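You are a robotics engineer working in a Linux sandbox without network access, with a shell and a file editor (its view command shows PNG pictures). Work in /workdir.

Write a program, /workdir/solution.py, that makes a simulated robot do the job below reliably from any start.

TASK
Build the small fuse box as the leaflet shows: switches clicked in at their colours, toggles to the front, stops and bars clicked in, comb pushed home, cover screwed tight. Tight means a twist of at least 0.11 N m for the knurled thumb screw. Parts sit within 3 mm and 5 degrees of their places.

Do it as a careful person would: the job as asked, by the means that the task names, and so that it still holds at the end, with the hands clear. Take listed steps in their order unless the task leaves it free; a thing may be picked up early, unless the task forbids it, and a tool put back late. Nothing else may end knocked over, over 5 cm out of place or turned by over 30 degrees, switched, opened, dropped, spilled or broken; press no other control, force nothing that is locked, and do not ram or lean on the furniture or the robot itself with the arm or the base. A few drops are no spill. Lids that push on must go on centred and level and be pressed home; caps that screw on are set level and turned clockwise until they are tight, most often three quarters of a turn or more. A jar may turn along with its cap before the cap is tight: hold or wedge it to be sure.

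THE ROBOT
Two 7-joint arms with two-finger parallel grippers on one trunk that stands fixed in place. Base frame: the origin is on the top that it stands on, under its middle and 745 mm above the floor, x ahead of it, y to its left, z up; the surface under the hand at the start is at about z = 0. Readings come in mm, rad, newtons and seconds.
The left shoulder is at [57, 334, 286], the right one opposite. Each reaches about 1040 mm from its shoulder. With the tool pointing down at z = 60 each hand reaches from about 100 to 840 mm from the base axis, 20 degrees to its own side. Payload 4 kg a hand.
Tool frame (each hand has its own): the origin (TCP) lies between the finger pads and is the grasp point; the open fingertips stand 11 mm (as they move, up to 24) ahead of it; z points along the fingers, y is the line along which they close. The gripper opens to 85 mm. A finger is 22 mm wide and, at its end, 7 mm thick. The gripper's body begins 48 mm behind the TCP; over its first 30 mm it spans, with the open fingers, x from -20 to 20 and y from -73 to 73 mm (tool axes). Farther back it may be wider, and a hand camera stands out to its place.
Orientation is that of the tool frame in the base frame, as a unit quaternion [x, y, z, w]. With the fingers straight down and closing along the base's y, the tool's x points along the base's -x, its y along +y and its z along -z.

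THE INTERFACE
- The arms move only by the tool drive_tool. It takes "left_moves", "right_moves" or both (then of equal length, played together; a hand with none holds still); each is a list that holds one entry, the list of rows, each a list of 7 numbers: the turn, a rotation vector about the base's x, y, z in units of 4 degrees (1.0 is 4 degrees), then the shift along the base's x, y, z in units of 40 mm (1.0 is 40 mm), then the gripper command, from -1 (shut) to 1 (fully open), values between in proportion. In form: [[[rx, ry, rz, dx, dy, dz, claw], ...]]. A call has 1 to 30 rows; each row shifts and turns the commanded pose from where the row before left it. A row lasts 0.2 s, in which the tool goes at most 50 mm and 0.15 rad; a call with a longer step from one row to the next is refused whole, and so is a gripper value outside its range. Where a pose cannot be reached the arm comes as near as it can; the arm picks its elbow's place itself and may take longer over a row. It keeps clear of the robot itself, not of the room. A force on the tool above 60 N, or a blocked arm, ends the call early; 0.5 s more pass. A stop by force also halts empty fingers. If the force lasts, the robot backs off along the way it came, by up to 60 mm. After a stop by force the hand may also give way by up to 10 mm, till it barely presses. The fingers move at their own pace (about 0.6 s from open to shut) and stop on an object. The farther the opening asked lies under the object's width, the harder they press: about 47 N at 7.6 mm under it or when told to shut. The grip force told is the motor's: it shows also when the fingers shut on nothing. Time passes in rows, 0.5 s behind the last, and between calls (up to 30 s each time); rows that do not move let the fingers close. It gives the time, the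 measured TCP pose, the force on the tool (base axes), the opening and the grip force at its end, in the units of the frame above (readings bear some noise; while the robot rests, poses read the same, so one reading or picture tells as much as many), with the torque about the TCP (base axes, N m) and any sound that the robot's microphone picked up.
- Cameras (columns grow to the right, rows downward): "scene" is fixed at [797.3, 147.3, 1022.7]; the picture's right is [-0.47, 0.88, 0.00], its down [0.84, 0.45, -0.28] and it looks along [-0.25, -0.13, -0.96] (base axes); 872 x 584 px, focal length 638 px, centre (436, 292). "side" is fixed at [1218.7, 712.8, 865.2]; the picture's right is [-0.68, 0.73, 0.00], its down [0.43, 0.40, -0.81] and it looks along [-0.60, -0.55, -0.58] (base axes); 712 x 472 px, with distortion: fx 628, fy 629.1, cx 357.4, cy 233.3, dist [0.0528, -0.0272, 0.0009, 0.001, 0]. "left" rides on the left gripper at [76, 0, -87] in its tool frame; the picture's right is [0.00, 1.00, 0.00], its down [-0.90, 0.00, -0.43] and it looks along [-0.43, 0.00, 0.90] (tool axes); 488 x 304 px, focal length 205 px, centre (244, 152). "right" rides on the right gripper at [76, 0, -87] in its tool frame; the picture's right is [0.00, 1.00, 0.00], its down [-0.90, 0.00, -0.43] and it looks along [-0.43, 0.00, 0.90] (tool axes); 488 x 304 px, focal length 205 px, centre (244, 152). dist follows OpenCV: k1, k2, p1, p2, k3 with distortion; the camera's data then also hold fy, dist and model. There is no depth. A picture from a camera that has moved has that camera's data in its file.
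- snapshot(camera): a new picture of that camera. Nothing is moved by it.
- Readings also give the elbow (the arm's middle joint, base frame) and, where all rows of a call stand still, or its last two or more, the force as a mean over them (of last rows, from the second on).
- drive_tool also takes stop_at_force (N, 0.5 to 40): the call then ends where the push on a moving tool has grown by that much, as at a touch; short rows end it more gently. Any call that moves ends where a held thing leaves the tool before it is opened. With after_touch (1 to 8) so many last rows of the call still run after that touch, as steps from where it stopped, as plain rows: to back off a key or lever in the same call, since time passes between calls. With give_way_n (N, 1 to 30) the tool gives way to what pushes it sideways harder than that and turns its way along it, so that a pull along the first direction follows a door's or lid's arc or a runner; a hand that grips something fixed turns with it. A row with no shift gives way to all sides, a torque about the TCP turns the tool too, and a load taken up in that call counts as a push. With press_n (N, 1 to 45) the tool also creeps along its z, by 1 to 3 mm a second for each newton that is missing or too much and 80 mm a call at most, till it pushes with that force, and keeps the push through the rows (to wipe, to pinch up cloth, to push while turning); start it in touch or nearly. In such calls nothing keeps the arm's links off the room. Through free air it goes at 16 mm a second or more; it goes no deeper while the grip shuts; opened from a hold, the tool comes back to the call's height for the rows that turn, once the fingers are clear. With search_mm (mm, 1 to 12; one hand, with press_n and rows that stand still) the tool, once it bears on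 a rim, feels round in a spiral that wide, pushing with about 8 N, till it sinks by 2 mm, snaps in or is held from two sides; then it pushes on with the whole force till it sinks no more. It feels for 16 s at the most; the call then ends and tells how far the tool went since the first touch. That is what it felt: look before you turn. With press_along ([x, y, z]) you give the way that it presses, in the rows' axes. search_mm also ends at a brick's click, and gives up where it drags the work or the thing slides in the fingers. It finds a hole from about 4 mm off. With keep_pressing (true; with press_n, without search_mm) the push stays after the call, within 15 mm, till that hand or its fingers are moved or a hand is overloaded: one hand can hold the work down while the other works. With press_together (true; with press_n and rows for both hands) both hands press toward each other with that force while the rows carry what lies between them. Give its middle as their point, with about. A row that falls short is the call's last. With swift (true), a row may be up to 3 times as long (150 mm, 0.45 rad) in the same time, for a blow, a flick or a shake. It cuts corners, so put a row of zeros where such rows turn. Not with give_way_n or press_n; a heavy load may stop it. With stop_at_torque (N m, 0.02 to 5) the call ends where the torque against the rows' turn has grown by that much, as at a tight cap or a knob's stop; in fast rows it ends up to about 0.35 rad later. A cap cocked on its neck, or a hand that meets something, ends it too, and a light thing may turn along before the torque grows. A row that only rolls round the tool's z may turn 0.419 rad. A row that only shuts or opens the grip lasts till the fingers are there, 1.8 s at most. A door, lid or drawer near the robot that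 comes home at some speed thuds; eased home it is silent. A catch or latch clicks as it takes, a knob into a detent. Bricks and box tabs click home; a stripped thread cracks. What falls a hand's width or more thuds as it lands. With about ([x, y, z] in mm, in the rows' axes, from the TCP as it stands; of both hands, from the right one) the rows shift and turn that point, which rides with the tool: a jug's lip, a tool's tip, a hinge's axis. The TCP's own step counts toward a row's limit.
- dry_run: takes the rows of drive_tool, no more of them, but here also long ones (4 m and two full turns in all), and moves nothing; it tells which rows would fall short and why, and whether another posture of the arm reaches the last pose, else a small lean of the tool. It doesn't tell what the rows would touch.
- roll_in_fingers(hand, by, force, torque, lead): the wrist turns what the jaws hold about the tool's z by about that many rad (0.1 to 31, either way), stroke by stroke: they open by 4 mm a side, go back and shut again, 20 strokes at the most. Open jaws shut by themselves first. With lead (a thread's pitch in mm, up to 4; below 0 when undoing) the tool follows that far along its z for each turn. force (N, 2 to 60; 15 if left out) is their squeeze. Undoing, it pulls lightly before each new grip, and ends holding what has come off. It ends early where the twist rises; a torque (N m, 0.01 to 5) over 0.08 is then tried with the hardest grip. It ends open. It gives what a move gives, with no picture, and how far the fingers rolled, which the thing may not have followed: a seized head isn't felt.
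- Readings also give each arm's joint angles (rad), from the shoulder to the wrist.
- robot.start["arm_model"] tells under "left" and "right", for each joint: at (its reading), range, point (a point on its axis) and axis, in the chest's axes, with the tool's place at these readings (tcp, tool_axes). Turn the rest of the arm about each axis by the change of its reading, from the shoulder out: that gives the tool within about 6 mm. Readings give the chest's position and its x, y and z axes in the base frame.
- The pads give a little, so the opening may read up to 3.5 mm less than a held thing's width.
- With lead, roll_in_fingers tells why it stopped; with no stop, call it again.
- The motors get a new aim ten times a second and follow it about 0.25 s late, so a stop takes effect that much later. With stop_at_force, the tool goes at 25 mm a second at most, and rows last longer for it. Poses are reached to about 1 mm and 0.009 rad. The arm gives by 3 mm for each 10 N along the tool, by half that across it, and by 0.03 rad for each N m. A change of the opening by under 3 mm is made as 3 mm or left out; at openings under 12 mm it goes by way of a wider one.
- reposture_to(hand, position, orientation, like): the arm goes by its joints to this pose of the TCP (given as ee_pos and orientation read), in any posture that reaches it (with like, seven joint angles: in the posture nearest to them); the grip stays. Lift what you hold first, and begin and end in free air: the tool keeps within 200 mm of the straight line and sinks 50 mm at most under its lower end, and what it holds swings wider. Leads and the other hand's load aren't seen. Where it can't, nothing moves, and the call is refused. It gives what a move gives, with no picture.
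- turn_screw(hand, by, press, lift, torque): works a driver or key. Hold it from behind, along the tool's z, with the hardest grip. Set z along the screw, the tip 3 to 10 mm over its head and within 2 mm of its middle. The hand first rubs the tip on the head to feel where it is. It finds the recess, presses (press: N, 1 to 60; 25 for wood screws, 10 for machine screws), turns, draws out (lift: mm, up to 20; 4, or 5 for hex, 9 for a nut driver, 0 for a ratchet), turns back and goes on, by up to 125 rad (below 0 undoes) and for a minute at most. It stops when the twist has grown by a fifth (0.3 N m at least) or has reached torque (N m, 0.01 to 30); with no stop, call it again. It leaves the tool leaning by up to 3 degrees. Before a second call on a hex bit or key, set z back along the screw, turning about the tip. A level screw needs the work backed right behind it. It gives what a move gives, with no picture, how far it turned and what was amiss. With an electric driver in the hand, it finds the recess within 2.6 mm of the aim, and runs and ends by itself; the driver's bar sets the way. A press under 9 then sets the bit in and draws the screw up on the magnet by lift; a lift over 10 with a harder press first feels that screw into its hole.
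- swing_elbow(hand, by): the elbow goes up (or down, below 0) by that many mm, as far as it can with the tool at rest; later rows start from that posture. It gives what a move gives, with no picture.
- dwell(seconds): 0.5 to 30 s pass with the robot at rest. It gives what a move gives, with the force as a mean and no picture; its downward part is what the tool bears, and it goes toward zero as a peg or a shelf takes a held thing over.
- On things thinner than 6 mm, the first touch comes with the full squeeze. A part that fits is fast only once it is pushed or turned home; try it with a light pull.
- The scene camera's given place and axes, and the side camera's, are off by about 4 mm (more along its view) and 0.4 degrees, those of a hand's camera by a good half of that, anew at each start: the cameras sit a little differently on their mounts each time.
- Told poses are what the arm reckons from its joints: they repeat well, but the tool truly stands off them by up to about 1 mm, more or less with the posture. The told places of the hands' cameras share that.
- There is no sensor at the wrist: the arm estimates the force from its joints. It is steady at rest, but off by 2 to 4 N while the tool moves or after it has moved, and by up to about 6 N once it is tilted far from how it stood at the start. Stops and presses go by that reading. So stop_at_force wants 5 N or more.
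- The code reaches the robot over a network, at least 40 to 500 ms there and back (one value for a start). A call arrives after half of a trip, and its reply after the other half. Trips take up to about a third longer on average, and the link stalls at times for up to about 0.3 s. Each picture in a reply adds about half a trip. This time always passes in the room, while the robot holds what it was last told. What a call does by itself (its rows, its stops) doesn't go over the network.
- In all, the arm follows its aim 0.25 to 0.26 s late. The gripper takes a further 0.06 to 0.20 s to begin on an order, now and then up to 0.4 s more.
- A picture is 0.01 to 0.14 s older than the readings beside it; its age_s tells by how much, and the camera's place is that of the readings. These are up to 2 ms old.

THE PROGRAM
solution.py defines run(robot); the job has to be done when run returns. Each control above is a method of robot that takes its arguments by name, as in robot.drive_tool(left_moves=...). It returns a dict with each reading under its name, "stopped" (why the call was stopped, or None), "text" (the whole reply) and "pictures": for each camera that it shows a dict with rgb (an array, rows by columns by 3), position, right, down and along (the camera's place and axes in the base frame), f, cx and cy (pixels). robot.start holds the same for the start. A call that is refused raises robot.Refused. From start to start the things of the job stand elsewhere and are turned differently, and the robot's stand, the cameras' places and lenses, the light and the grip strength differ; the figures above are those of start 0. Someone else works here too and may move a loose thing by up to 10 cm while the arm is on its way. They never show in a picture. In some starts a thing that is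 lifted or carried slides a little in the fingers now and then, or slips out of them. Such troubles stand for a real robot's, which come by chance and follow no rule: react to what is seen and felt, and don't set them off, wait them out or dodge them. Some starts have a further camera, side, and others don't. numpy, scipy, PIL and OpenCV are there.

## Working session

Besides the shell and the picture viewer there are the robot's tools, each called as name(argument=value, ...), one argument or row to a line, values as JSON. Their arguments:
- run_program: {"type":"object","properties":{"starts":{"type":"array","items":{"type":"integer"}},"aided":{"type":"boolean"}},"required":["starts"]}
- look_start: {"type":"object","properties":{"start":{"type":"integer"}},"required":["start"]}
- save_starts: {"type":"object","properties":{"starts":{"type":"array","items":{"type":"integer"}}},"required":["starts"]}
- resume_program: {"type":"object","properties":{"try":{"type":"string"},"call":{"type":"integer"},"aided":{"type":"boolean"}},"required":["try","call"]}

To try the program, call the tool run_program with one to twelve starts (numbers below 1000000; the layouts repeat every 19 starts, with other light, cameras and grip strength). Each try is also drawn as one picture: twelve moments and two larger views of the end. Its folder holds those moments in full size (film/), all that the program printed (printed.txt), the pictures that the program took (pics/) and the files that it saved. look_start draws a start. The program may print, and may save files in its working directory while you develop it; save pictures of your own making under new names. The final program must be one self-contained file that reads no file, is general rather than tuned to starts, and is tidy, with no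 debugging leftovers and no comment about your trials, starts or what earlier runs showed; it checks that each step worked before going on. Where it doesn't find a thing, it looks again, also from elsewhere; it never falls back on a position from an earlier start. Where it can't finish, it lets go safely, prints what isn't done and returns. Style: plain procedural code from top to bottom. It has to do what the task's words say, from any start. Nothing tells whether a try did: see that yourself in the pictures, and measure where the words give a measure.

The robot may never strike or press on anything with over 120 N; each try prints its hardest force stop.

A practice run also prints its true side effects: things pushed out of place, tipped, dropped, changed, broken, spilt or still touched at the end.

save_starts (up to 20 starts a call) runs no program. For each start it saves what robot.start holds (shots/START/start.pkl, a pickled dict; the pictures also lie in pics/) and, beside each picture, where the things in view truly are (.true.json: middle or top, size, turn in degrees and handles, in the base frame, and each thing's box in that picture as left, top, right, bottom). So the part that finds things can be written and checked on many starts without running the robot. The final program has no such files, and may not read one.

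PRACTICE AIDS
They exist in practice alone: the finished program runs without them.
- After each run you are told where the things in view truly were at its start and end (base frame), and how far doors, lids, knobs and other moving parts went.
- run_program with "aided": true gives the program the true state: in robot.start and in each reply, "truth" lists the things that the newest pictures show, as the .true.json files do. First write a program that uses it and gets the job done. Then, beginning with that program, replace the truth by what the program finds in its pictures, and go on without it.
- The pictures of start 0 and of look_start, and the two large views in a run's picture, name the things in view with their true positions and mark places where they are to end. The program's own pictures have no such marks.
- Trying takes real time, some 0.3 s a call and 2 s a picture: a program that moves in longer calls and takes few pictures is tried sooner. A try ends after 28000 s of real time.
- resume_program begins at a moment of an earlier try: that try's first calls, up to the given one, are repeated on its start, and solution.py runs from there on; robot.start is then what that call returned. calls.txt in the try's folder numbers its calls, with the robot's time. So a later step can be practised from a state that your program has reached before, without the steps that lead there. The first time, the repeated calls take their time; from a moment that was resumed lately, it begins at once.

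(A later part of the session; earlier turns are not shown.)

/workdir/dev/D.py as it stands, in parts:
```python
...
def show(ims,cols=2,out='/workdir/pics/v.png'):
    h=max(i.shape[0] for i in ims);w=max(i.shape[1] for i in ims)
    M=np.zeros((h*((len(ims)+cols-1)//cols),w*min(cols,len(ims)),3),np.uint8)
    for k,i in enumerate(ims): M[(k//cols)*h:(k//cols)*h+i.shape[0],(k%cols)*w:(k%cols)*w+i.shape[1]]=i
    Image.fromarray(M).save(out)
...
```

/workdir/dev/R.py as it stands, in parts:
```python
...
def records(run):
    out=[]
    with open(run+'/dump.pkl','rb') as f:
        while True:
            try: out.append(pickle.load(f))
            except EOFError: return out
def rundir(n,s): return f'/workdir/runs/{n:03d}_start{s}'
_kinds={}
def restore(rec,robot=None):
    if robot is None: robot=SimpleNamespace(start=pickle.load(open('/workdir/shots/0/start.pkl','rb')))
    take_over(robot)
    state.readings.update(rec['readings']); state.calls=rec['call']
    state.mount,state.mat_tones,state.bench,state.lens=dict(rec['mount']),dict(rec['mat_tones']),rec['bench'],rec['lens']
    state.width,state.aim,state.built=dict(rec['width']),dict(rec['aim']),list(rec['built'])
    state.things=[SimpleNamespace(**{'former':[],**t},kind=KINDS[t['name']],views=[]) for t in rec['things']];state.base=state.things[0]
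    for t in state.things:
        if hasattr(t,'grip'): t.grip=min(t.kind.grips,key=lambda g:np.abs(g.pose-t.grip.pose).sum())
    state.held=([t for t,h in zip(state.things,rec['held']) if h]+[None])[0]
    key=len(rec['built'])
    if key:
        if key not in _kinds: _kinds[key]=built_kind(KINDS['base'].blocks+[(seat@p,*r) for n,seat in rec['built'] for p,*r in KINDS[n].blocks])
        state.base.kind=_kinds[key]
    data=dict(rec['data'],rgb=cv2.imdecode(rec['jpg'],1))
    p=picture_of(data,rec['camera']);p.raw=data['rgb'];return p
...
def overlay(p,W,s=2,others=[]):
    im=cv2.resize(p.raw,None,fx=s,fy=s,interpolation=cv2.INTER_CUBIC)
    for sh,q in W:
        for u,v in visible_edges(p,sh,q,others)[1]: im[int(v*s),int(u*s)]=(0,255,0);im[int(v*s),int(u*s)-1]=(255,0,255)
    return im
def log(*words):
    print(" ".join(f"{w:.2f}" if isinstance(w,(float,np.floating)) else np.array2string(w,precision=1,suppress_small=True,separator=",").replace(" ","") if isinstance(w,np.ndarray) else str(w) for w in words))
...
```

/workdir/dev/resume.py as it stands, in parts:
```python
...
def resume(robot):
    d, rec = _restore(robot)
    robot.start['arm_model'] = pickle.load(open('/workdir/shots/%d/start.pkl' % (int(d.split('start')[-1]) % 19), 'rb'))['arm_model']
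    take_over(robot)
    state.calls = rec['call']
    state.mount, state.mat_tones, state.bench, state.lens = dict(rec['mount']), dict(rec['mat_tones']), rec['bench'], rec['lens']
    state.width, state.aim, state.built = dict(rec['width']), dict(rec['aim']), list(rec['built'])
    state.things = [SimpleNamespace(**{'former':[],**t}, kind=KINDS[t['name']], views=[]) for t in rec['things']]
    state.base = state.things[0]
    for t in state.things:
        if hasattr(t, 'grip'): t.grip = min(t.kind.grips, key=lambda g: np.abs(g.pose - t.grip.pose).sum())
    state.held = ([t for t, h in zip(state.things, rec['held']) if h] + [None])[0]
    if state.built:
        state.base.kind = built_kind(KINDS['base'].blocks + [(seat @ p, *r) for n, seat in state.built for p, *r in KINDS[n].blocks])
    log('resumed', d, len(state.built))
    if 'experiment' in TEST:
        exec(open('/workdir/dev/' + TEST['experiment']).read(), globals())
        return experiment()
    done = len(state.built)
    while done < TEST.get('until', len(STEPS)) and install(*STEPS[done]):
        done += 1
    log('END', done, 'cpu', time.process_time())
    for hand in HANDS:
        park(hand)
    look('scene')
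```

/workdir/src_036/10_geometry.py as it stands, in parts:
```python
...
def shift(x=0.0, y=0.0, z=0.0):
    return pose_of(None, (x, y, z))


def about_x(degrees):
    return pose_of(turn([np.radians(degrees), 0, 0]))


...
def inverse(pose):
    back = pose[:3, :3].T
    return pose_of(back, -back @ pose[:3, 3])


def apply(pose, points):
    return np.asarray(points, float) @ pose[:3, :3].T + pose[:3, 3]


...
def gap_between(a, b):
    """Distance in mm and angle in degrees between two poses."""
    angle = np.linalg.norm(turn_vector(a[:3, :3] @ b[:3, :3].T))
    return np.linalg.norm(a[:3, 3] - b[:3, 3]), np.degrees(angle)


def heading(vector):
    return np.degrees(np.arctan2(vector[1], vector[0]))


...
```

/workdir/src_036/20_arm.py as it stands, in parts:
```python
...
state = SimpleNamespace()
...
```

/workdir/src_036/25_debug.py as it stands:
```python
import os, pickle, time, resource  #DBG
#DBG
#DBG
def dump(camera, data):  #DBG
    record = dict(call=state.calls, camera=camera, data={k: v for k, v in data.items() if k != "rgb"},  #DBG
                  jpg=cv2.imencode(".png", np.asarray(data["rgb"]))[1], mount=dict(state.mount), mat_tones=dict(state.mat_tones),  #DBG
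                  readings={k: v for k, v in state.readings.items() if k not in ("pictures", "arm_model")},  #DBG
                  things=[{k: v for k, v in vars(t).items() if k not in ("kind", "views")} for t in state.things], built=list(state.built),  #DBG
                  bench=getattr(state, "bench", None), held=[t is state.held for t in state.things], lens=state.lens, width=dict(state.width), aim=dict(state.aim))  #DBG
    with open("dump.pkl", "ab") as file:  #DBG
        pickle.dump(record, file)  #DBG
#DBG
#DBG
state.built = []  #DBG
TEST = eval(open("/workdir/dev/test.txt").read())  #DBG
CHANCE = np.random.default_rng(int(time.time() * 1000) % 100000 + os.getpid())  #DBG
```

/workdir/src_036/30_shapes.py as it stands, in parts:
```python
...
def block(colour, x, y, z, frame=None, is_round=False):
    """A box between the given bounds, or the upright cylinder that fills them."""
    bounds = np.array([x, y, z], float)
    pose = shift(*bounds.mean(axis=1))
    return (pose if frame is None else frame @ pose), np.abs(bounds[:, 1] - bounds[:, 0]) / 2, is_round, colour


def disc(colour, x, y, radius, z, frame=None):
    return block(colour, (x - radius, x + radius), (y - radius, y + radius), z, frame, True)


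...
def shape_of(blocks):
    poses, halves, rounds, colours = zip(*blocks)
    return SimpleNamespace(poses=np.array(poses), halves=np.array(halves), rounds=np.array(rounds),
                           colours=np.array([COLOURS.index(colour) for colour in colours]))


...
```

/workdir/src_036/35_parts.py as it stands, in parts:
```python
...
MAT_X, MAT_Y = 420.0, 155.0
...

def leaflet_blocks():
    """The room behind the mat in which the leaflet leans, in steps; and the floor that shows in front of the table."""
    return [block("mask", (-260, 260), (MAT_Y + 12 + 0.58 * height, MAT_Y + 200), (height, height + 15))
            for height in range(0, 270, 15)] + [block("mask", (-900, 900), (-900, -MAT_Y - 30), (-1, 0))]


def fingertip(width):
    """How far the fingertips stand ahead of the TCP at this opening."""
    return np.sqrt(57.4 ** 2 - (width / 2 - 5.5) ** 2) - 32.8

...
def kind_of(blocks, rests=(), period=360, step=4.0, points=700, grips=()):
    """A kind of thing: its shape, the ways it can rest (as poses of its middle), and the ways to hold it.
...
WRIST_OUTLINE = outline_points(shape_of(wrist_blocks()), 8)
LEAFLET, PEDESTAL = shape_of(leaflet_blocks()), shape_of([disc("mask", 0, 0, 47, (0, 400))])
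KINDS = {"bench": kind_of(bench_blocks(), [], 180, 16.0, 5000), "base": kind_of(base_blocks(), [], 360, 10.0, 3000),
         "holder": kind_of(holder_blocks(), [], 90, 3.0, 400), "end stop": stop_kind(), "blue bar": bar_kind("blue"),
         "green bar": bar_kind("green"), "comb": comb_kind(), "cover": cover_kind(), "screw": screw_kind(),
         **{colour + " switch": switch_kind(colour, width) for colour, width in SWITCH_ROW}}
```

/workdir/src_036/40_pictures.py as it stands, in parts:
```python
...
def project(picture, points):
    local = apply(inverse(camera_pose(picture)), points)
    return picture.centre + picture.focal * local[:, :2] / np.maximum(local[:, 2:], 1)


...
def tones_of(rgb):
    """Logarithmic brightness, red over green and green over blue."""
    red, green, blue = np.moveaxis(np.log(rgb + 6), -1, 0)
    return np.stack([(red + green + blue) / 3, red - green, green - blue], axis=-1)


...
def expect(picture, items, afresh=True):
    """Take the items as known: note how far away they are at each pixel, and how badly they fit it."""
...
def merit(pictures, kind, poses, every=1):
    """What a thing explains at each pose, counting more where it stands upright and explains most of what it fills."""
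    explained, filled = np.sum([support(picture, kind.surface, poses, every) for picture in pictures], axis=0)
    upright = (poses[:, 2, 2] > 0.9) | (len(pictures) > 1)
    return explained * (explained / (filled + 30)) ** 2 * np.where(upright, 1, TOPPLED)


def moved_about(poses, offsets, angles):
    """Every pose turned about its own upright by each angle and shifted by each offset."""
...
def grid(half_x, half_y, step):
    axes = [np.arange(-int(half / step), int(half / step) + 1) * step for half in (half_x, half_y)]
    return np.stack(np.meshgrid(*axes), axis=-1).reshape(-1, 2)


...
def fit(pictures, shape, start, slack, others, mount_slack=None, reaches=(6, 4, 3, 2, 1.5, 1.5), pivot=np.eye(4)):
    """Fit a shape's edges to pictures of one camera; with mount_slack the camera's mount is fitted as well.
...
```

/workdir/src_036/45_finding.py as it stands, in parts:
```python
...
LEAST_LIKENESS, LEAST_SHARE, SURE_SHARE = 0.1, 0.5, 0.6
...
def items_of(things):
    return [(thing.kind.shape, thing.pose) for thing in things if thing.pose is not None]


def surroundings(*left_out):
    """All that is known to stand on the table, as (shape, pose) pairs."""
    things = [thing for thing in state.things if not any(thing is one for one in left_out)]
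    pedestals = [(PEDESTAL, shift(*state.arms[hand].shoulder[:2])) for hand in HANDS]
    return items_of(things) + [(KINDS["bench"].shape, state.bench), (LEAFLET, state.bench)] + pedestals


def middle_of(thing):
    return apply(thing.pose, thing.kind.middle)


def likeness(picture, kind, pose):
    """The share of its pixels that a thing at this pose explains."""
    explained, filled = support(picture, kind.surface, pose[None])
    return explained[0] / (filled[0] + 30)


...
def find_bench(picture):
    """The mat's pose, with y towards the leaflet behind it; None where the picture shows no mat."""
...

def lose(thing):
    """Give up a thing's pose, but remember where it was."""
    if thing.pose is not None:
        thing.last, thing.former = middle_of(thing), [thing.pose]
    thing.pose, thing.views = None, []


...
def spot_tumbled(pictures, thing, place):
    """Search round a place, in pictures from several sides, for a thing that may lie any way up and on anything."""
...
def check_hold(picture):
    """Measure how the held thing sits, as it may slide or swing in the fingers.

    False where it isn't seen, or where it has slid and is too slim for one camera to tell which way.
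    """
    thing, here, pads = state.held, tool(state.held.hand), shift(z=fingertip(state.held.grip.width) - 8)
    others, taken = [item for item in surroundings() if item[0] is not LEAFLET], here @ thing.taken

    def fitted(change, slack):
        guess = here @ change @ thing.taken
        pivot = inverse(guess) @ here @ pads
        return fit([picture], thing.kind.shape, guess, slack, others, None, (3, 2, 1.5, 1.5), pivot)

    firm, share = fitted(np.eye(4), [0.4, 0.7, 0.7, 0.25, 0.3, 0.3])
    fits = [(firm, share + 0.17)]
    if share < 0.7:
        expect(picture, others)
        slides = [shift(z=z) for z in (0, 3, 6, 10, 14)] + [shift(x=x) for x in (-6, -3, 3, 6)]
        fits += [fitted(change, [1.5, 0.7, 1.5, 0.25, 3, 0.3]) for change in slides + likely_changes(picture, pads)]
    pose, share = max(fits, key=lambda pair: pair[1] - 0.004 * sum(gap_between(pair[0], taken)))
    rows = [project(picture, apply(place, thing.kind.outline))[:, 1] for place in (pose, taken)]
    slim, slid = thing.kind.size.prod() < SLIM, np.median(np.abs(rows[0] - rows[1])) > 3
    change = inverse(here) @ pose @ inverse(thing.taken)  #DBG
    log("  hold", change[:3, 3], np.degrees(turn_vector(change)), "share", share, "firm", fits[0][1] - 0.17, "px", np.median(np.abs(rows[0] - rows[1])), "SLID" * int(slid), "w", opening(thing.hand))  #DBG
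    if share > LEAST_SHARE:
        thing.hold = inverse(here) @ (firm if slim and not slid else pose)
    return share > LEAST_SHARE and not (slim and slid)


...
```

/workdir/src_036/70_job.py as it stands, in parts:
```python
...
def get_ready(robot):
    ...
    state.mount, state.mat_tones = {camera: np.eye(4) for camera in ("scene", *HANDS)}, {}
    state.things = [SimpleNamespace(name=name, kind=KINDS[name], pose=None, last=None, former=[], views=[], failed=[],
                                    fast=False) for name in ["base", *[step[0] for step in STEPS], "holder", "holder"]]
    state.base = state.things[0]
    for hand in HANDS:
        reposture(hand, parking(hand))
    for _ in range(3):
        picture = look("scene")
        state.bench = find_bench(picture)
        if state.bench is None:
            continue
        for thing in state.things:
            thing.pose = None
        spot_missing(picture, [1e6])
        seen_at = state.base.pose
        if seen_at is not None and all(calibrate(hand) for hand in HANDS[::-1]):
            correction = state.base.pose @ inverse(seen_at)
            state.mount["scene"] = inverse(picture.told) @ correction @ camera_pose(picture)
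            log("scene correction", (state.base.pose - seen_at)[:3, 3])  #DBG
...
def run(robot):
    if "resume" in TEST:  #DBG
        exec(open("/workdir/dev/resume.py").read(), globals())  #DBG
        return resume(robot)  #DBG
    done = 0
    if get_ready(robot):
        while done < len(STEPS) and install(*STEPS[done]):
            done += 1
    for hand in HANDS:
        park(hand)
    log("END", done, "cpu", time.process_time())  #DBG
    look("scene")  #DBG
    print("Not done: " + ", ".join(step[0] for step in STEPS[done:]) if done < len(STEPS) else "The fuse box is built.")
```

```bash
cd /workdir/dev && cat > t38.py <<'E'
from R import *
import L
def first(run):
    with open(run+'/dump.pkl','rb') as f: return pickle.load(f)
card=kind_of([block("white",(-206,206),(0,303),(-1.5,0),about_x(60))],[],360,10.0,1500)
ims=[]
seen=set()
for d in sorted(glob.glob('/workdir/runs/0[23][4-7]_*'))[::-1]:
    s=int(d.split('start')[-1])
    if not os.path.exists(d+'/dump.pkl') or s in seen: continue
    rec=first(d)
    if rec['camera']!='scene' or rec['call']>10: continue
    seen.add(s)
    p=restore(rec);state.bench=find_bench(p);t0=time.process_time()
    expect(p,[(KINDS['bench'].shape,state.bench)])
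    poses=moved_about([state.bench@shift(0,195,0)],grid(200,200,10),np.arange(-12,13,3))
    poses=poses[np.abs((inverse(state.bench)@poses)[:,1,3]-195)<45]
    q=poses[merit([p],card,poses,4).argmax()].astype(float)
    pose,share=fit([p],card.shape,q,[8,8,0.5,0.5,0.1,3],[],reaches=(10,8,6,4,3,2))
    r=inverse(state.bench)@pose
    px=project(p,apply(pose,card.surface.places[card.surface.normals[:,2]>0.4])).astype(int).clip(0,p.size-1)
    tone=np.median(tones_of(p.rgb[px[:,1],px[:,0]]),axis=0)-state.mat_tones['scene']
    print(s,s%19,r[:3,3].round(1),round(heading(r[:3,0]),1),'moved',np.round(gap_between(q,pose),1),'share',round(share,2),'like',round(float(likeness(p,card,pose)),2),tone,round(time.process_time()-t0,1))
    ims.append(cv2.resize(overlay(p,[(card.shape,pose)],1),None,fx=0.4,fy=0.4,interpolation=cv2.INTER_AREA))
    Q=project(p,apply(pose@about_x(60),[[-206,0,0],[206,0,0],[206,303,0],[-206,303,0]]));cv2.polylines(ims[-1],[np.int32(Q*0.4)],True,(255,0,0))
show(ims,5)
E
python t38.py
```

```text
72 15 [  6.9 176.8  -0.1] 1.4 moved [8.8 4.6] share 0.91 like 0.44 [ 0.81 -0.18 -0.18] 0.3
69 12 [ 72.7 236.4   0. ] -12.7 moved [2.6 0.7] share 0.18 like 0.39 [ 0.77 -0.18 -0.18] 0.3
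67 10 [104.9 205.   -0. ] 7.3 moved [2.9 1.7] share 0.93 like 0.42 [ 0.85 -0.17 -0.17] 0.3
65 8 [-84.3 193.1  -0. ] -1.9 moved [4.8 1.9] share 0.96 like 0.45 [ 0.76 -0.18 -0.18] 0.3
64 7 [ -1.4 194.7  -0. ] 3.5 moved [1.5 0.5] share 0.79 like 0.45 [ 0.79 -0.19 -0.18] 0.3
62 5 [-43.4 198.4   0. ] -2.4 moved [8.9 2.4] share 0.76 like 0.44 [ 0.81 -0.19 -0.18] 0.3
59 2 [ -5.9 201.9  -0.1] 4.0 moved [1.2 1.1] share 0.85 like 0.49 [ 0.72 -0.19 -0.18] 0.2
58 1 [  8.3 187.4  -0.1] -1.2 moved [2.9 1.2] share 0.96 like 0.42 [ 0.83 -0.18 -0.17] 0.3
56 18 [ 13.3 198.9   0. ] -1.9 moved [10.3  1.9] share 0.23 like 0.44 [ 0.8  -0.19 -0.17] 0.3
54 16 [  1.8 185.   -0. ] -1.1 moved [10.1  1.9] share 0.62 like 0.47 [ 0.81 -0.18 -0.17] 0.3
51 13 [ 27.1 177.6   0. ] 2.7 moved [3.9 0.9] share 0.59 like 0.42 [ 0.83 -0.18 -0.19] 0.3
47 9 [ 35.4 199.4   0. ] -4.2 moved [2.5 1.9] share 0.8 like 0.47 [ 0.82 -0.17 -0.17] 0.2
44 6 [ 28.  201.9  -0.1] -1.5 moved [7.2 1.5] share 0.96 like 0.49 [ 0.71 -0.19 -0.18] 0.3
42 4 [ 79.2 183.7  -0. ] 1.7 moved [1.6 1.7] share 0.78 like 0.47 [ 0.77 -0.18 -0.18] 0.2
41 3 [ 10.2 193.8   0.1] -5.3 moved [4.1 0.8] share 0.95 like 0.47 [ 0.73 -0.19 -0.19] 0.2
38 0 [ 96.3 196.4   0. ] 0.2 moved [4.  0.2] share 0.95 like 0.48 [ 0.73 -0.18 -0.17] 0.3
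8 8 [-71.2 189.   -0. ] -1.9 moved [10.6  4.1] share 0.77 like 0.46 [ 0.85 -0.17 -0.17] 0.3
2 2 [-23. 208.  -0.] -0.6 moved [5.4 2.4] share 0.31 like 0.41 [ 0.86 -0.18 -0.18] 0.3
11 11 [-23.1 191.6  -0. ] -1.1 moved [4.6 1.1] share 0.88 like 0.46 [ 0.76 -0.18 -0.17] 0.2
10 10 [ 96.6 210.2   0. ] 9.8 moved [11.1  2.2] share 0.47 like 0.42 [ 0.82 -0.18 -0.17] 0.2
1 1 [  9.  187.3  -0.1] -1.3 moved [2.5 1.3] share 0.86 like 0.46 [ 0.79 -0.18 -0.18] 0.2
0 0 [107.2 194.3  -0.1] -0.1 moved [3.  0.6] share 0.89 like 0.43 [ 0.82 -0.18 -0.18] 0.2
```

View /workdir/pics/v.png

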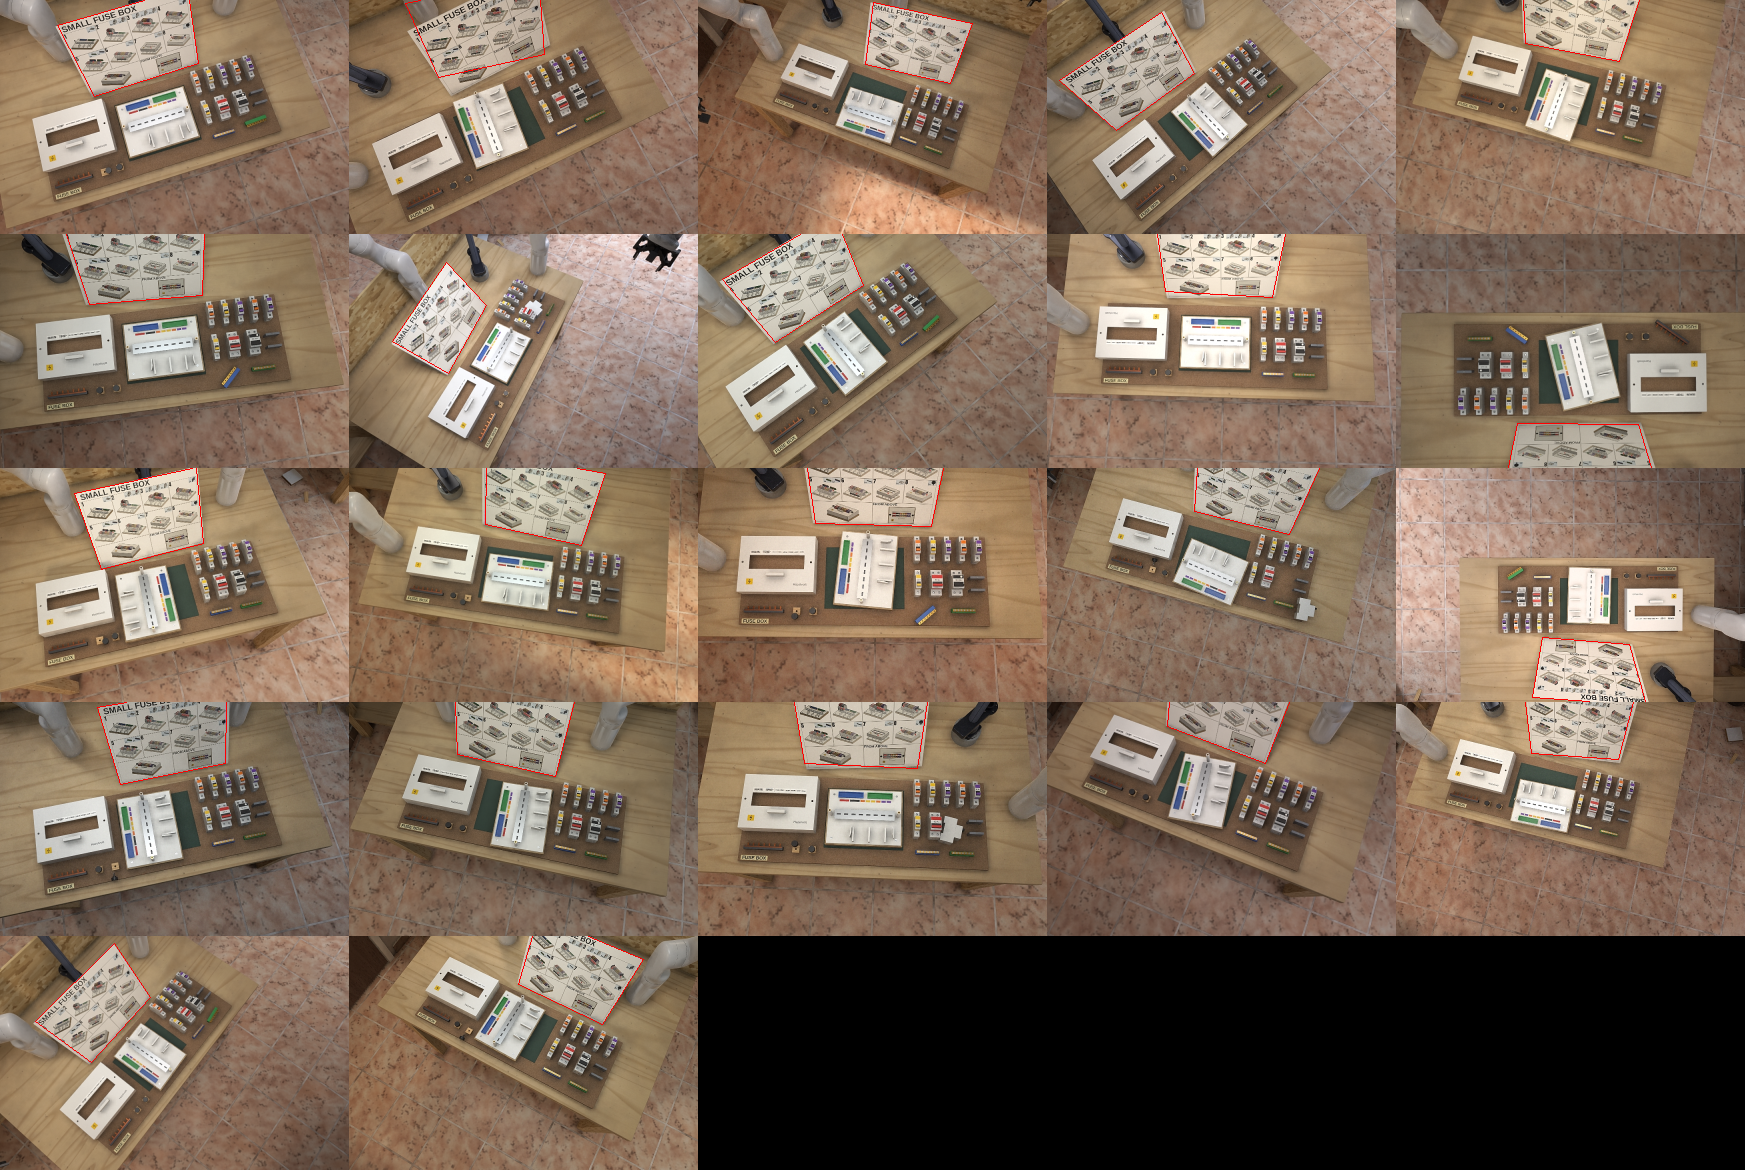

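```bash
cd /workdir/dev && python - <<'E'
s=open('t38.py').read()
s=s.replace("""    q=poses[merit([p],card,poses,4).argmax()].astype(float)
    pose,share=fit([p],card.shape,q,[8,8,0.5,0.5,0.1,3],[],reaches=(10,8,6,4,3,2))
""","""    poses=poses[np.argsort(-merit([p],card,poses,4))[:400:10]].astype(float);q=poses[0]
    fits=[fit([p],card.shape,q,[12,12,0.5,0.5,0.1,4],[],reaches=(12,10,8,6,4,3,2)) for q in poses]
    pose,share=max(fits,key=lambda f:f[1]);print(sum(f[1]>share-0.1 for f in fits),end=' | ')
""")
open('t38.py','w').write(s)
E
python t38.py
```

```text
11 | 72 15 [ -1.  176.6  -0.1] 1.4 moved [13.8  4.6] share 0.94 like 0.44 [ 0.81 -0.18 -0.17] 1.3
9 | 69 12 [ 91.8 204.2   0.1] 2.9 moved [39.7 14.9] share 0.99 like 0.47 [ 0.77 -0.18 -0.18] 1.1
16 | 67 10 [ 94.2 203.6  -0. ] 7.3 moved [11.9  1.7] share 0.93 like 0.42 [ 0.85 -0.17 -0.17] 1.3
9 | 65 8 [-84.4 193.1  -0. ] -2.0 moved [4.8 2. ] share 0.98 like 0.48 [ 0.76 -0.18 -0.18] 1.4
11 | 64 7 [ -1.6 194.7  -0. ] 3.4 moved [1.6 0.4] share 0.82 like 0.44 [ 0.79 -0.19 -0.18] 1.0
7 | 62 5 [-43.4 198.4   0. ] -2.5 moved [9.  2.5] share 0.79 like 0.44 [ 0.81 -0.19 -0.18] 1.0
15 | 59 2 [ -5.8 201.9  -0.1] 4.0 moved [1.3 1.1] share 0.85 like 0.49 [ 0.72 -0.19 -0.18] 1.3
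11 | 58 1 [ -1.7 187.6  -0.1] -1.2 moved [12.   1.3] share 0.99 like 0.43 [ 0.83 -0.18 -0.17] 1.2
12 | 56 18 [ 22.1 186.7   0.1] 2.3 moved [23.8  2.4] share 0.94 like 0.44 [ 0.8  -0.18 -0.17] 1.0
5 | 54 16 [ -5.  182.5  -0. ] 0.1 moved [13.5  3.1] share 0.81 like 0.49 [ 0.81 -0.18 -0.17] 1.0
11 | 51 13 [ 31.2 179.2  -0.2] 3.1 moved [4.1 1. ] share 0.64 like 0.43 [ 0.83 -0.18 -0.19] 1.4
17 | 47 9 [ 35.4 199.4   0. ] -4.1 moved [2.5 1.9] share 0.8 like 0.47 [ 0.82 -0.17 -0.17] 1.1
7 | 44 6 [ 17.9 202.1  -0.1] -1.5 moved [12.5  1.5] share 0.98 like 0.48 [ 0.71 -0.19 -0.18] 1.0
11 | 42 4 [ 79.1 183.7  -0. ] 1.6 moved [1.7 1.6] share 0.79 like 0.47 [ 0.77 -0.18 -0.18] 1.0
10 | 41 3 [ 10.1 193.8   0.1] -5.3 moved [4.2 0.8] share 0.95 like 0.47 [ 0.73 -0.19 -0.19] 1.1
8 | 38 0 [ 96.2 196.4   0.1] 0.1 moved [4.  0.1] share 0.96 like 0.48 [ 0.73 -0.18 -0.17] 1.1
13 | 8 8 [-71.2 189.   -0. ] -1.9 moved [10.7  4.1] share 0.77 like 0.46 [ 0.85 -0.17 -0.17] 1.0
1 | 2 2 [ -4.9 207.7  -0.1] 3.8 moved [23.4  6.8] share 0.89 like 0.46 [ 0.86 -0.18 -0.18] 1.1
9 | 11 11 [-23.1 191.6  -0. ] -1.1 moved [4.6 1.1] share 0.88 like 0.46 [ 0.76 -0.18 -0.17] 1.0
9 | 10 10 [104.6 205.3   0. ] 7.2 moved [10.8  4.8] share 0.94 like 0.43 [ 0.81 -0.18 -0.17] 1.0
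14 | 1 1 [  9.  187.3  -0.1] -1.3 moved [2.5 1.3] share 0.87 like 0.46 [ 0.79 -0.18 -0.18] 1.4
13 | 0 0 [107.1 194.2  -0.1] -0.1 moved [3.1 0.6] share 0.91 like 0.43 [ 0.82 -0.18 -0.18] 1.2
```

```bash
cd /workdir/dev && sed -i 's/(-206,206),(0,303)/(-211,211),(0,H)/; s/\[:400:10\]/[:900:15]/; s/^card=/H=float(sys.argv[1]);card=/' t38.py && for h in 300 306; do python t38.py $h | awk '{printf "%s:%s(%s) ", $3, $(NF-6), $1}'; echo; done; python t38.py 303 | cut -c1-70
```

```text
72:like(8) 69:like(8) 67:like(10) 65:like(7) 64:like(8) 62:like(3) 59:like(12) 58:like(4) 56:like(6) 54:like(3) 51:like(8) 47:like(14) 44:like(6) 42:like(5) 41:like(7) 38:like(6) 8:like(5) 2:like(1) 11:like(7) 10:like(8) 1:like(8) 0:like(6) 
72:like(7) 69:like(11) 67:like(10) 65:like(6) 64:like(12) 62:like(6) 59:like(9) 58:like(9) 56:like(3) 54:like(4) 51:like(6) 47:like(12) 44:like(9) 42:like(11) 41:like(5) 38:like(4) 8:like(7) 2:like(1) 11:like(7) 10:like(14) 1:like(12) 0:like(6) 
10 | 72 15 [  3.1 176.8  -0.2] 1.3 moved [10.7  7.7] share 0.9 like 0.
10 | 69 12 [ 96.9 204.4   0.2] 2.9 moved [17.   3.2] share 1.0 like 0.
14 | 67 10 [ 99.6 204.3   0.1] 7.3 moved [5.1 1.3] share 1.0 like 0.43
11 | 65 8 [-79.2 192.9   0. ] -2.0 moved [2.4 2. ] share 1.0 like 0.44
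9 | 64 7 [ -5.7 194.6  -0.1] 3.5 moved [7.6 2.5] share 0.9 like 0.49 [
6 | 62 5 [-49.6 198.6   0.1] -2.4 moved [23.7  6.6] share 0.89 like 0.
14 | 59 2 [-11.  201.5  -0.1] 4.0 moved [7.2 1.1] share 1.0 like 0.5 [
8 | 58 1 [  3.3 187.5  -0.1] -1.2 moved [8.2 1.3] share 1.0 like 0.42 
7 | 56 18 [ 25.9 187.   -0. ] 2.3 moved [25.   2.3] share 0.72 like 0.
3 | 54 16 [ -1.  182.6  -0.1] 0.0 moved [12.4  0.3] share 1.0 like 0.4
3 | 51 13 [ 31.9 179.   -0.2] 2.9 moved [4.1 3.2] share 0.69 like 0.41
12 | 47 9 [ 30.3 199.7   0.1] -4.1 moved [9.5 1.9] share 0.79 like 0.4
6 | 44 6 [ 22.9 202.   -0.1] -1.5 moved [31.2 10.5] share 1.0 like 0.4
10 | 42 4 [ 74.5 183.7  -0.1] 1.7 moved [22.1  7.3] share 0.8 like 0.4
8 | 41 3 [  4.8 194.2   0.2] -5.2 moved [4.9 0.8] share 0.99 like 0.47
8 | 38 0 [101.4 196.4   0.1] 0.1 moved [8.7 3.1] share 1.0 like 0.48 [
4 | 8 8 [-76.2 189.2  -0. ] -1.9 moved [7.  4.1] share 0.78 like 0.45 
4 | 2 2 [ -8.2 199.9  -0.1] 3.8 moved [20.9  9.8] share 0.74 like 0.45
3 | 11 11 [-28.  191.8  -0.1] -1.1 moved [8.6 4.1] share 0.93 like 0.4
8 | 10 10 [ 98.9 204.5   0.1] 7.2 moved [13.6  4.8] share 1.0 like 0.4
10 | 1 1 [  3.9 187.4  -0. ] -1.3 moved [6.5 1.3] share 1.0 like 0.46 
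11 | 0 0 [102.4 194.2  -0.2] -0.1 moved [24.4  8.9] share 1.0 like 0.4
```

```bash
cd /workdir && python - <<'E'
import re
def sub(f,a,b):
    s=open(f).read(); assert s.count(a)==1,(f,a,s.count(a)); open(f,'w').write(s.replace(a,b))
sub('src/35_parts.py','''def leaflet_blocks():
    """The room behind the mat in which the leaflet leans, in steps; and the floor that shows in front of the table."""
    return [block("mask", (-260, 260), (MAT_Y + 12 + 0.58 * height, MAT_Y + 200), (height, height + 15))
            for height in range(0, 270, 15)] + [block("mask", (-900, 900), (-900, -MAT_Y - 30), (-1, 0))]
''','''def leaflet_blocks():
    """The leaflet, which leans back from its foot."""
    return [block("white", (-211, 211), (0, 303), (-1.5, 0), about_x(60))]


def easel_blocks():
    """The room that the leaflet and its stand take up, in steps."""
    return [block("mask", (-215, 215), (0.58 * height - 3, 175), (height, height + 10)) for height in range(0, 270, 10)]
''')
sub('src/35_parts.py','''LEAFLET, PEDESTAL = shape_of(leaflet_blocks()), shape_of([disc("mask", 0, 0, 47, (0, 400))])
''','''EASEL, PEDESTAL = shape_of(easel_blocks()), shape_of([disc("mask", 0, 0, 47, (0, 400))])
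FLOOR = shape_of([block("mask", (-900, 900), (-900, -MAT_Y - 30), (-1, 0))])
''')
sub('src/35_parts.py','''         "holder": kind_of(''','''         "leaflet": kind_of(leaflet_blocks(), [], 360, 10.0, 1500),
         "holder": kind_of(''')
sub('src/45_finding.py','''    return items_of(things) + [(KINDS["bench"].shape, state.bench), (LEAFLET, state.bench)] + pedestals
''','''    fixed = [(KINDS["bench"].shape, state.bench), (FLOOR, state.bench), (EASEL, state.leaflet)]
    return items_of(things) + fixed + pedestals
''')
sub('src/45_finding.py','''def lose(thing):''','''def find_leaflet(picture):
    """The pose of the leaflet's foot; where it doesn't show well, it is taken to stand hard behind the mat."""
    kind, nearest = KINDS["leaflet"], state.bench @ shift(y=MAT_Y + 12)
    expect(picture, [(KINDS["bench"].shape, state.bench)])
    poses = moved_about([nearest @ shift(y=30)], grid(180, 40, 10) @ nearest[:2, :2].T, np.arange(-12, 13, 3))
    poses = poses[np.argsort(-merit([picture], kind, poses, 4))[:900:10]].astype(float)
    pose, share = max((fit([picture], kind.shape, pose, [12, 12, 0.5, 0.5, 0.1, 4], [], None, (12, 10, 8, 6, 4, 3, 2))
                       for pose in poses), key=lambda pair: pair[1])
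    log("leaflet", (inverse(state.bench) @ pose)[:2, 3], share)  #DBG
    return pose if share > SURE_SHARE else nearest


def lose(thing):''')
sub('src/45_finding.py','''    others, taken = [item for item in surroundings() if item[0] is not LEAFLET], here @ thing.taken
''','''    others, taken = surroundings(), here @ thing.taken
''')
sub('src/70_job.py','''            continue
        for thing in state.things:''','''            continue
        state.leaflet = find_leaflet(picture)
        for thing in state.things:''')
sub('src/70_job.py','''            state.bench = find_bench(picture)
            for thing in state.things[1:]:''','''            state.bench = find_bench(picture)
            state.leaflet = find_leaflet(picture)
            for thing in state.things[1:]:''')
sub('src/25_debug.py','bench=getattr(state, "bench", None),','bench=getattr(state, "bench", None), leaflet=getattr(state, "leaflet", None),')
sub('dev/R.py','''    data=dict(rec['data'],''','''    state.leaflet=rec.get('leaflet')
    data=dict(rec['data'],''')
sub('dev/R.py','''        while True:
            try: out.append(pickle.load(f))
            except EOFError: return out
''','''        while True:
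            try: out.append(pickle.load(f))
            except EOFError: break
    if 'leaflet' not in out[-1]:
        if not os.path.exists(run+'/leaflet.pkl'):
            sc=[r for r in out if r['camera']=='scene'];p=restore(sc[0]);state.mount['scene']=out[-1]['mount']['scene'];state.bench=out[-1]['bench']
            pickle.dump(find_leaflet(p),open(run+'/leaflet.pkl','wb'))
        q=pickle.load(open(run+'/leaflet.pkl','rb'))
        for r in out: r['leaflet']=q
    return out
''')
sub('dev/resume.py','''    state.width, state.aim, state.built''','''    state.leaflet = rec['leaflet'] if 'leaflet' in rec else pickle.load(open(d + '/leaflet.pkl', 'rb'))
    state.width, state.aim, state.built''')
E
cd dev && cat > t39.py <<'E'
# collects the inspect cases into small files
from R import *
import re
cases=[]
for d in sorted(glob.glob('/workdir/runs/0*')):
    run=int(os.path.basename(d)[:3])
    if run not in eval(sys.argv[1]) or not os.path.exists(d+'/dump.pkl'): continue
    L_=[(int(m[1]),np.array(eval(m[2])),eval(m[3])) for m in re.finditer(r'\[(\d+) \d+\] inspect (\[.*?\]) (\[.*?\]) 3',open(d+'/log.txt').read())]
    if not L_: continue
    recs=records(d);seen={}
    for call,place,names in L_:
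        if place[2]==5 or not names: continue
        key=(names[0],tuple((place[:2]/40).round()))
        seen[key]=seen.get(key,0)+1
        if seen[key]>2: continue
        rs=[r for r in recs if r['call']<=call and r['camera']!='scene'][-3:]
        pickle.dump((names[0],place,rs),open(f'/workdir/dev/cases/{run}_{d.split("start")[-1]}_{call}.pkl','wb'))
E
mkdir -p cases; python t39.py "(24,27,31,34,36,37)"; ls cases | tr '\n' ' '
```

```text
leaflet [102.3,194.5] 1.00
leaflet [4.7,186.7] 1.00
leaflet [100.7,202.7] 1.00
leaflet [-28.4,192.6] 1.00
leaflet [-11.2,201.6] 1.00
leaflet [-78.8,192.4] 1.00
leaflet [-78.8,192.4] 1.00
leaflet [-11.2,201.6] 1.00
leaflet [5.3,194.] 1.00
leaflet [74.4,184.7] 1.00
leaflet [5.4,194.] 1.00
leaflet [3.1,187.6] 1.00
leaflet [-10.8,201.6] 1.00
leaflet [-47.6,197.3] 1.00
leaflet [-7.5,196.1] 1.00
leaflet [-78.8,192.6] 1.00
leaflet [100.4,203.4] 1.00
leaflet [97.9,203.7] 1.00
leaflet [1.8,177.9] 1.00
24_0_452.pkl 24_0_670.pkl 24_0_685.pkl 24_0_704.pkl 24_10_674.pkl 24_10_689.pkl 24_10_717.pkl 24_11_612.pkl 24_11_630.pkl 24_1_716.pkl 24_1_770.pkl 24_1_782.pkl 24_1_801.pkl 24_2_634.pkl 24_2_692.pkl 24_2_740.pkl 24_2_756.pkl 24_8_595.pkl 24_8_611.pkl 27_8_646.pkl 27_8_866.pkl 27_8_885.pkl 31_2_1173.pkl 34_41_658.pkl 34_42_1533.pkl 34_42_539.pkl 36_41_629.pkl 37_58_194.pkl 37_58_213.pkl 37_58_249.pkl 37_59_251.pkl 37_59_306.pkl 37_62_675.pkl 37_62_692.pkl 37_62_739.pkl 37_64_377.pkl 37_64_397.pkl 37_64_72.pkl 37_65_109.pkl 37_65_436.pkl 37_65_448.pkl 37_65_467.pkl 37_67_195.pkl 37_67_376.pkl 37_67_476.pkl 37_67_492.pkl 37_69_443.pkl 37_69_460.pkl 37_69_542.pkl 37_69_562.pkl 37_72_515.pkl 37_72_528.pkl 37_72_547.pkl 
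```

```bash
cd /workdir/dev && cat > t40.py <<'E'
# spot_tumbled over the stored cases; compares with the best pose ever found
from R import *
import L
L.log=lambda *a:None
files=sorted(f for f in glob.glob('cases/*.pkl') if any(os.path.basename(f).startswith(a) for a in sys.argv[2:]))
ims=[]
for f in files:
    name,place,rs=pickle.load(open(f,'rb'));ps=[restore(r) for r in rs]
    c=[t for t in state.things if t.name==name and t.pose is None]
    if not c: continue
    t=min(c,key=lambda t:1e9 if t.last is None else np.linalg.norm(t.last-place));t.former=[]
    for p in ps: expect(p,surroundings())
    t0=time.process_time();spot_tumbled(ps,t,place);dt=time.process_time()-t0
    ref=f.replace('cases/','refs/');old=pickle.load(open(ref,'rb')) if os.path.exists(ref) else (0,None)
    share=0 if t.pose is None else fit(ps,t.kind.shape,t.pose,[1]*6,surroundings(t),None,(2,1.5),shift(*t.kind.middle))[1]
    if share>old[0]: pickle.dump((share,t.pose),open(ref,'wb'))
    print(os.path.basename(f)[:-4],name[:8],'-' if t.pose is None else f'{middle_of(t).round()} {t.pose[2,:3].round(1)}',f'{share:.2f} best {old[0]:.2f}','WORSE'*int(share<old[0]-0.07),'BETTER'*int(share>old[0]+0.07),f'{dt:.0f}s',flush=True)
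    P=place*[1,1,0]+[0,0,30] if t.pose is None else middle_of(t)
    for p in ps:
        S=2 if t.kind.size.max()>40 else 4;S=1 if t.kind.big or t.pose is None else S
        im=overlay(p,[] if t.pose is None else [(t.kind.shape,t.pose)],S,surroundings(t));u,v=(project(p,P[None])[0].clip(0,p.size)*S).astype(int)
        k=np.pad(im,((100,100),(100,100),(0,0)))[v:v+200,u:u+200].copy();cv2.putText(k,os.path.basename(f)[:-4],(3,15),0,0.5,(255,0,0),1);ims.append(k)
show(ims,9,f'/workdir/pics/{sys.argv[1]}.png')
E
mkdir -p refs; export OMP_NUM_THREADS=1 OPENBLAS_NUM_THREADS=1; python t40.py a 37 > a.txt & python t40.py b 2 31 34 36 > b.txt; wait; cat a.txt b.txt
```

```text
37_58_194 yellow s [ 302. -179.   18.] [1. 0. 0.] 0.92 best 0.00  BETTER 2s
37_58_213 yellow s [ 302. -179.   18.] [ 1.  0. -0.] 0.89 best 0.00  BETTER 5s
37_58_249 yellow s [468. 115.  46.] [-0.  0.  1.] 0.89 best 0.00  BETTER 4s
37_59_251 yellow s - 0.00 best 0.00   4s
37_59_306 yellow s - 0.00 best 0.00   4s
37_62_675 cover [449. -68.  91.] [0.4 0.  0.9] 0.75 best 0.00  BETTER 14s
37_62_692 screw - 0.00 best 0.00   2s
37_62_739 cover [540. -19.  81.] [-0.   0.4  0.9] 0.84 best 0.00  BETTER 13s
37_64_377 purple s [ 439. -122.   34.] [ 0.9  0.4 -0. ] 0.86 best 0.00  BETTER 1s
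37_64_397 purple s [ 439. -122.   34.] [ 0.9  0.4 -0. ] 0.86 best 0.00  BETTER 1s
37_64_72 red swit [ 540. -161.   75.] [ 0.2 -0.1  1. ] 0.72 best 0.00  BETTER 6s
37_65_109 dark swi [534. -48.  42.] [ 0.9 -0.3 -0. ] 0.85 best 0.00  BETTER 2s
37_65_436 purple s [408. -53.  48.] [-0.   0.7 -0.7] 0.77 best 0.00  BETTER 5s
37_65_448 purple s [407. -53.  47.] [ 0.   0.7 -0.7] 0.83 best 0.00  BETTER 6s
37_65_467 purple s [407. -53.  47.] [ 0.   0.7 -0.7] 0.86 best 0.00  BETTER 1s
37_67_195 yellow s - 0.00 best 0.00   4s
37_67_376 yellow s - 0.00 best 0.00   4s
37_67_476 yellow s [ 511. -112.   50.] [-1.  -0.1 -0. ] 0.53 best 0.00  BETTER 4s
37_67_492 yellow s - 0.00 best 0.00   4s
37_69_443 end stop - 0.00 best 0.00   1s
37_69_460 end stop - 0.00 best 0.00   1s
37_69_542 end stop - 0.00 best 0.00   1s
37_69_562 end stop - 0.00 best 0.00   1s
37_72_515 green ba [387. -17.  41.] [ 0.4 -0.5 -0.8] 0.53 best 0.00  BETTER 3s
37_72_528 green ba [384. -29.  53.] [-0.2 -0.4 -0.9] 0.58 best 0.00  BETTER 3s
37_72_547 green ba [387. -23.  41.] [ 0.1 -0.5 -0.9] 0.67 best 0.00  BETTER 3s
24_0_452 blue bar [474. 181.  20.] [ 0. -0.  1.] 0.85 best 0.00  BETTER 1s
24_0_670 screw [ 594. -239.   19.] [ 0. -1.  0.] 0.78 best 0.00  BETTER 1s
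24_0_685 screw [ 565. -281.   25.] [ 0.  -0.8  0.6] 0.72 best 0.00  BETTER 1s
24_0_704 screw [ 556. -282.   25.] [ 0.  -0.8  0.7] 0.75 best 0.00  BETTER 1s
24_10_674 screw [729. 195.  19.] [ 0. -1.  0.] 0.85 best 0.00  BETTER 1s
24_10_689 screw [729. 195.  19.] [ 0. -1. -0.] 0.90 best 0.00  BETTER 1s
24_10_717 screw [729. 195.  19.] [ 0. -1. -0.] 0.87 best 0.00  BETTER 1s
24_11_612 screw [ 559. -175.   24.] [ 0.  -0.7  0.7] 0.77 best 0.00  BETTER 1s
24_11_630 screw [ 559. -175.   25.] [ 0.  -0.8  0.6] 0.77 best 0.00  BETTER 1s
24_1_716 screw [ 561. -285.   22.] [-0. -0.  1.] 0.96 best 0.00  BETTER 0s
24_1_770 screw [ 411. -372.   22.] [-0. -0. -1.] 0.97 best 0.00  BETTER 1s
24_1_782 screw [ 411. -372.   22.] [ 0.  0. -1.] 0.92 best 0.00  BETTER 1s
24_1_801 screw [ 411. -372.   22.] [-0. -0. -1.] 0.92 best 0.00  BETTER 1s
24_2_634 cover [ 646. -238.   43.] [ 0. -0.  1.] 0.93 best 0.00  BETTER 4s
24_2_692 screw [699. -48.  22.] [0. 0. 1.] 0.99 best 0.00  BETTER 0s
24_2_740 screw [278. 220.  22.] [ 0. -0. -1.] 0.81 best 0.00  BETTER 1s
24_2_756 screw [278. 220.  22.] [-0. -0. -1.] 0.82 best 0.00  BETTER 1s
24_8_595 screw [ 555. -128.   24.] [ 0.  -0.6  0.8] 0.83 best 0.00  BETTER 1s
24_8_611 screw [ 554. -127.   25.] [ 0.  -0.7  0.7] 0.77 best 0.00  BETTER 1s
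27_8_646 screw - 0.00 best 0.00   2s
27_8_866 screw - 0.00 best 0.00   2s
27_8_885 screw - 0.00 best 0.00   1s
31_2_1173 screw [577. -33.  93.] [ 0. -1.  0.] 0.82 best 0.00  BETTER 2s
34_41_658 cover [ 278. -166.   43.] [ 0. -0.  1.] 0.96 best 0.00  BETTER 3s
34_42_1533 screw [ 526. -339.   19.] [-0. -1.  0.] 0.81 best 0.00  BETTER 1s
34_42_539 green ba [528. 178.  20.] [-0. -0.  1.] 0.77 best 0.00  BETTER 2s
36_41_629 comb [527.  23.  56.] [ 0.1 -0.8 -0.6] 0.67 best 0.00  BETTER 4s
```

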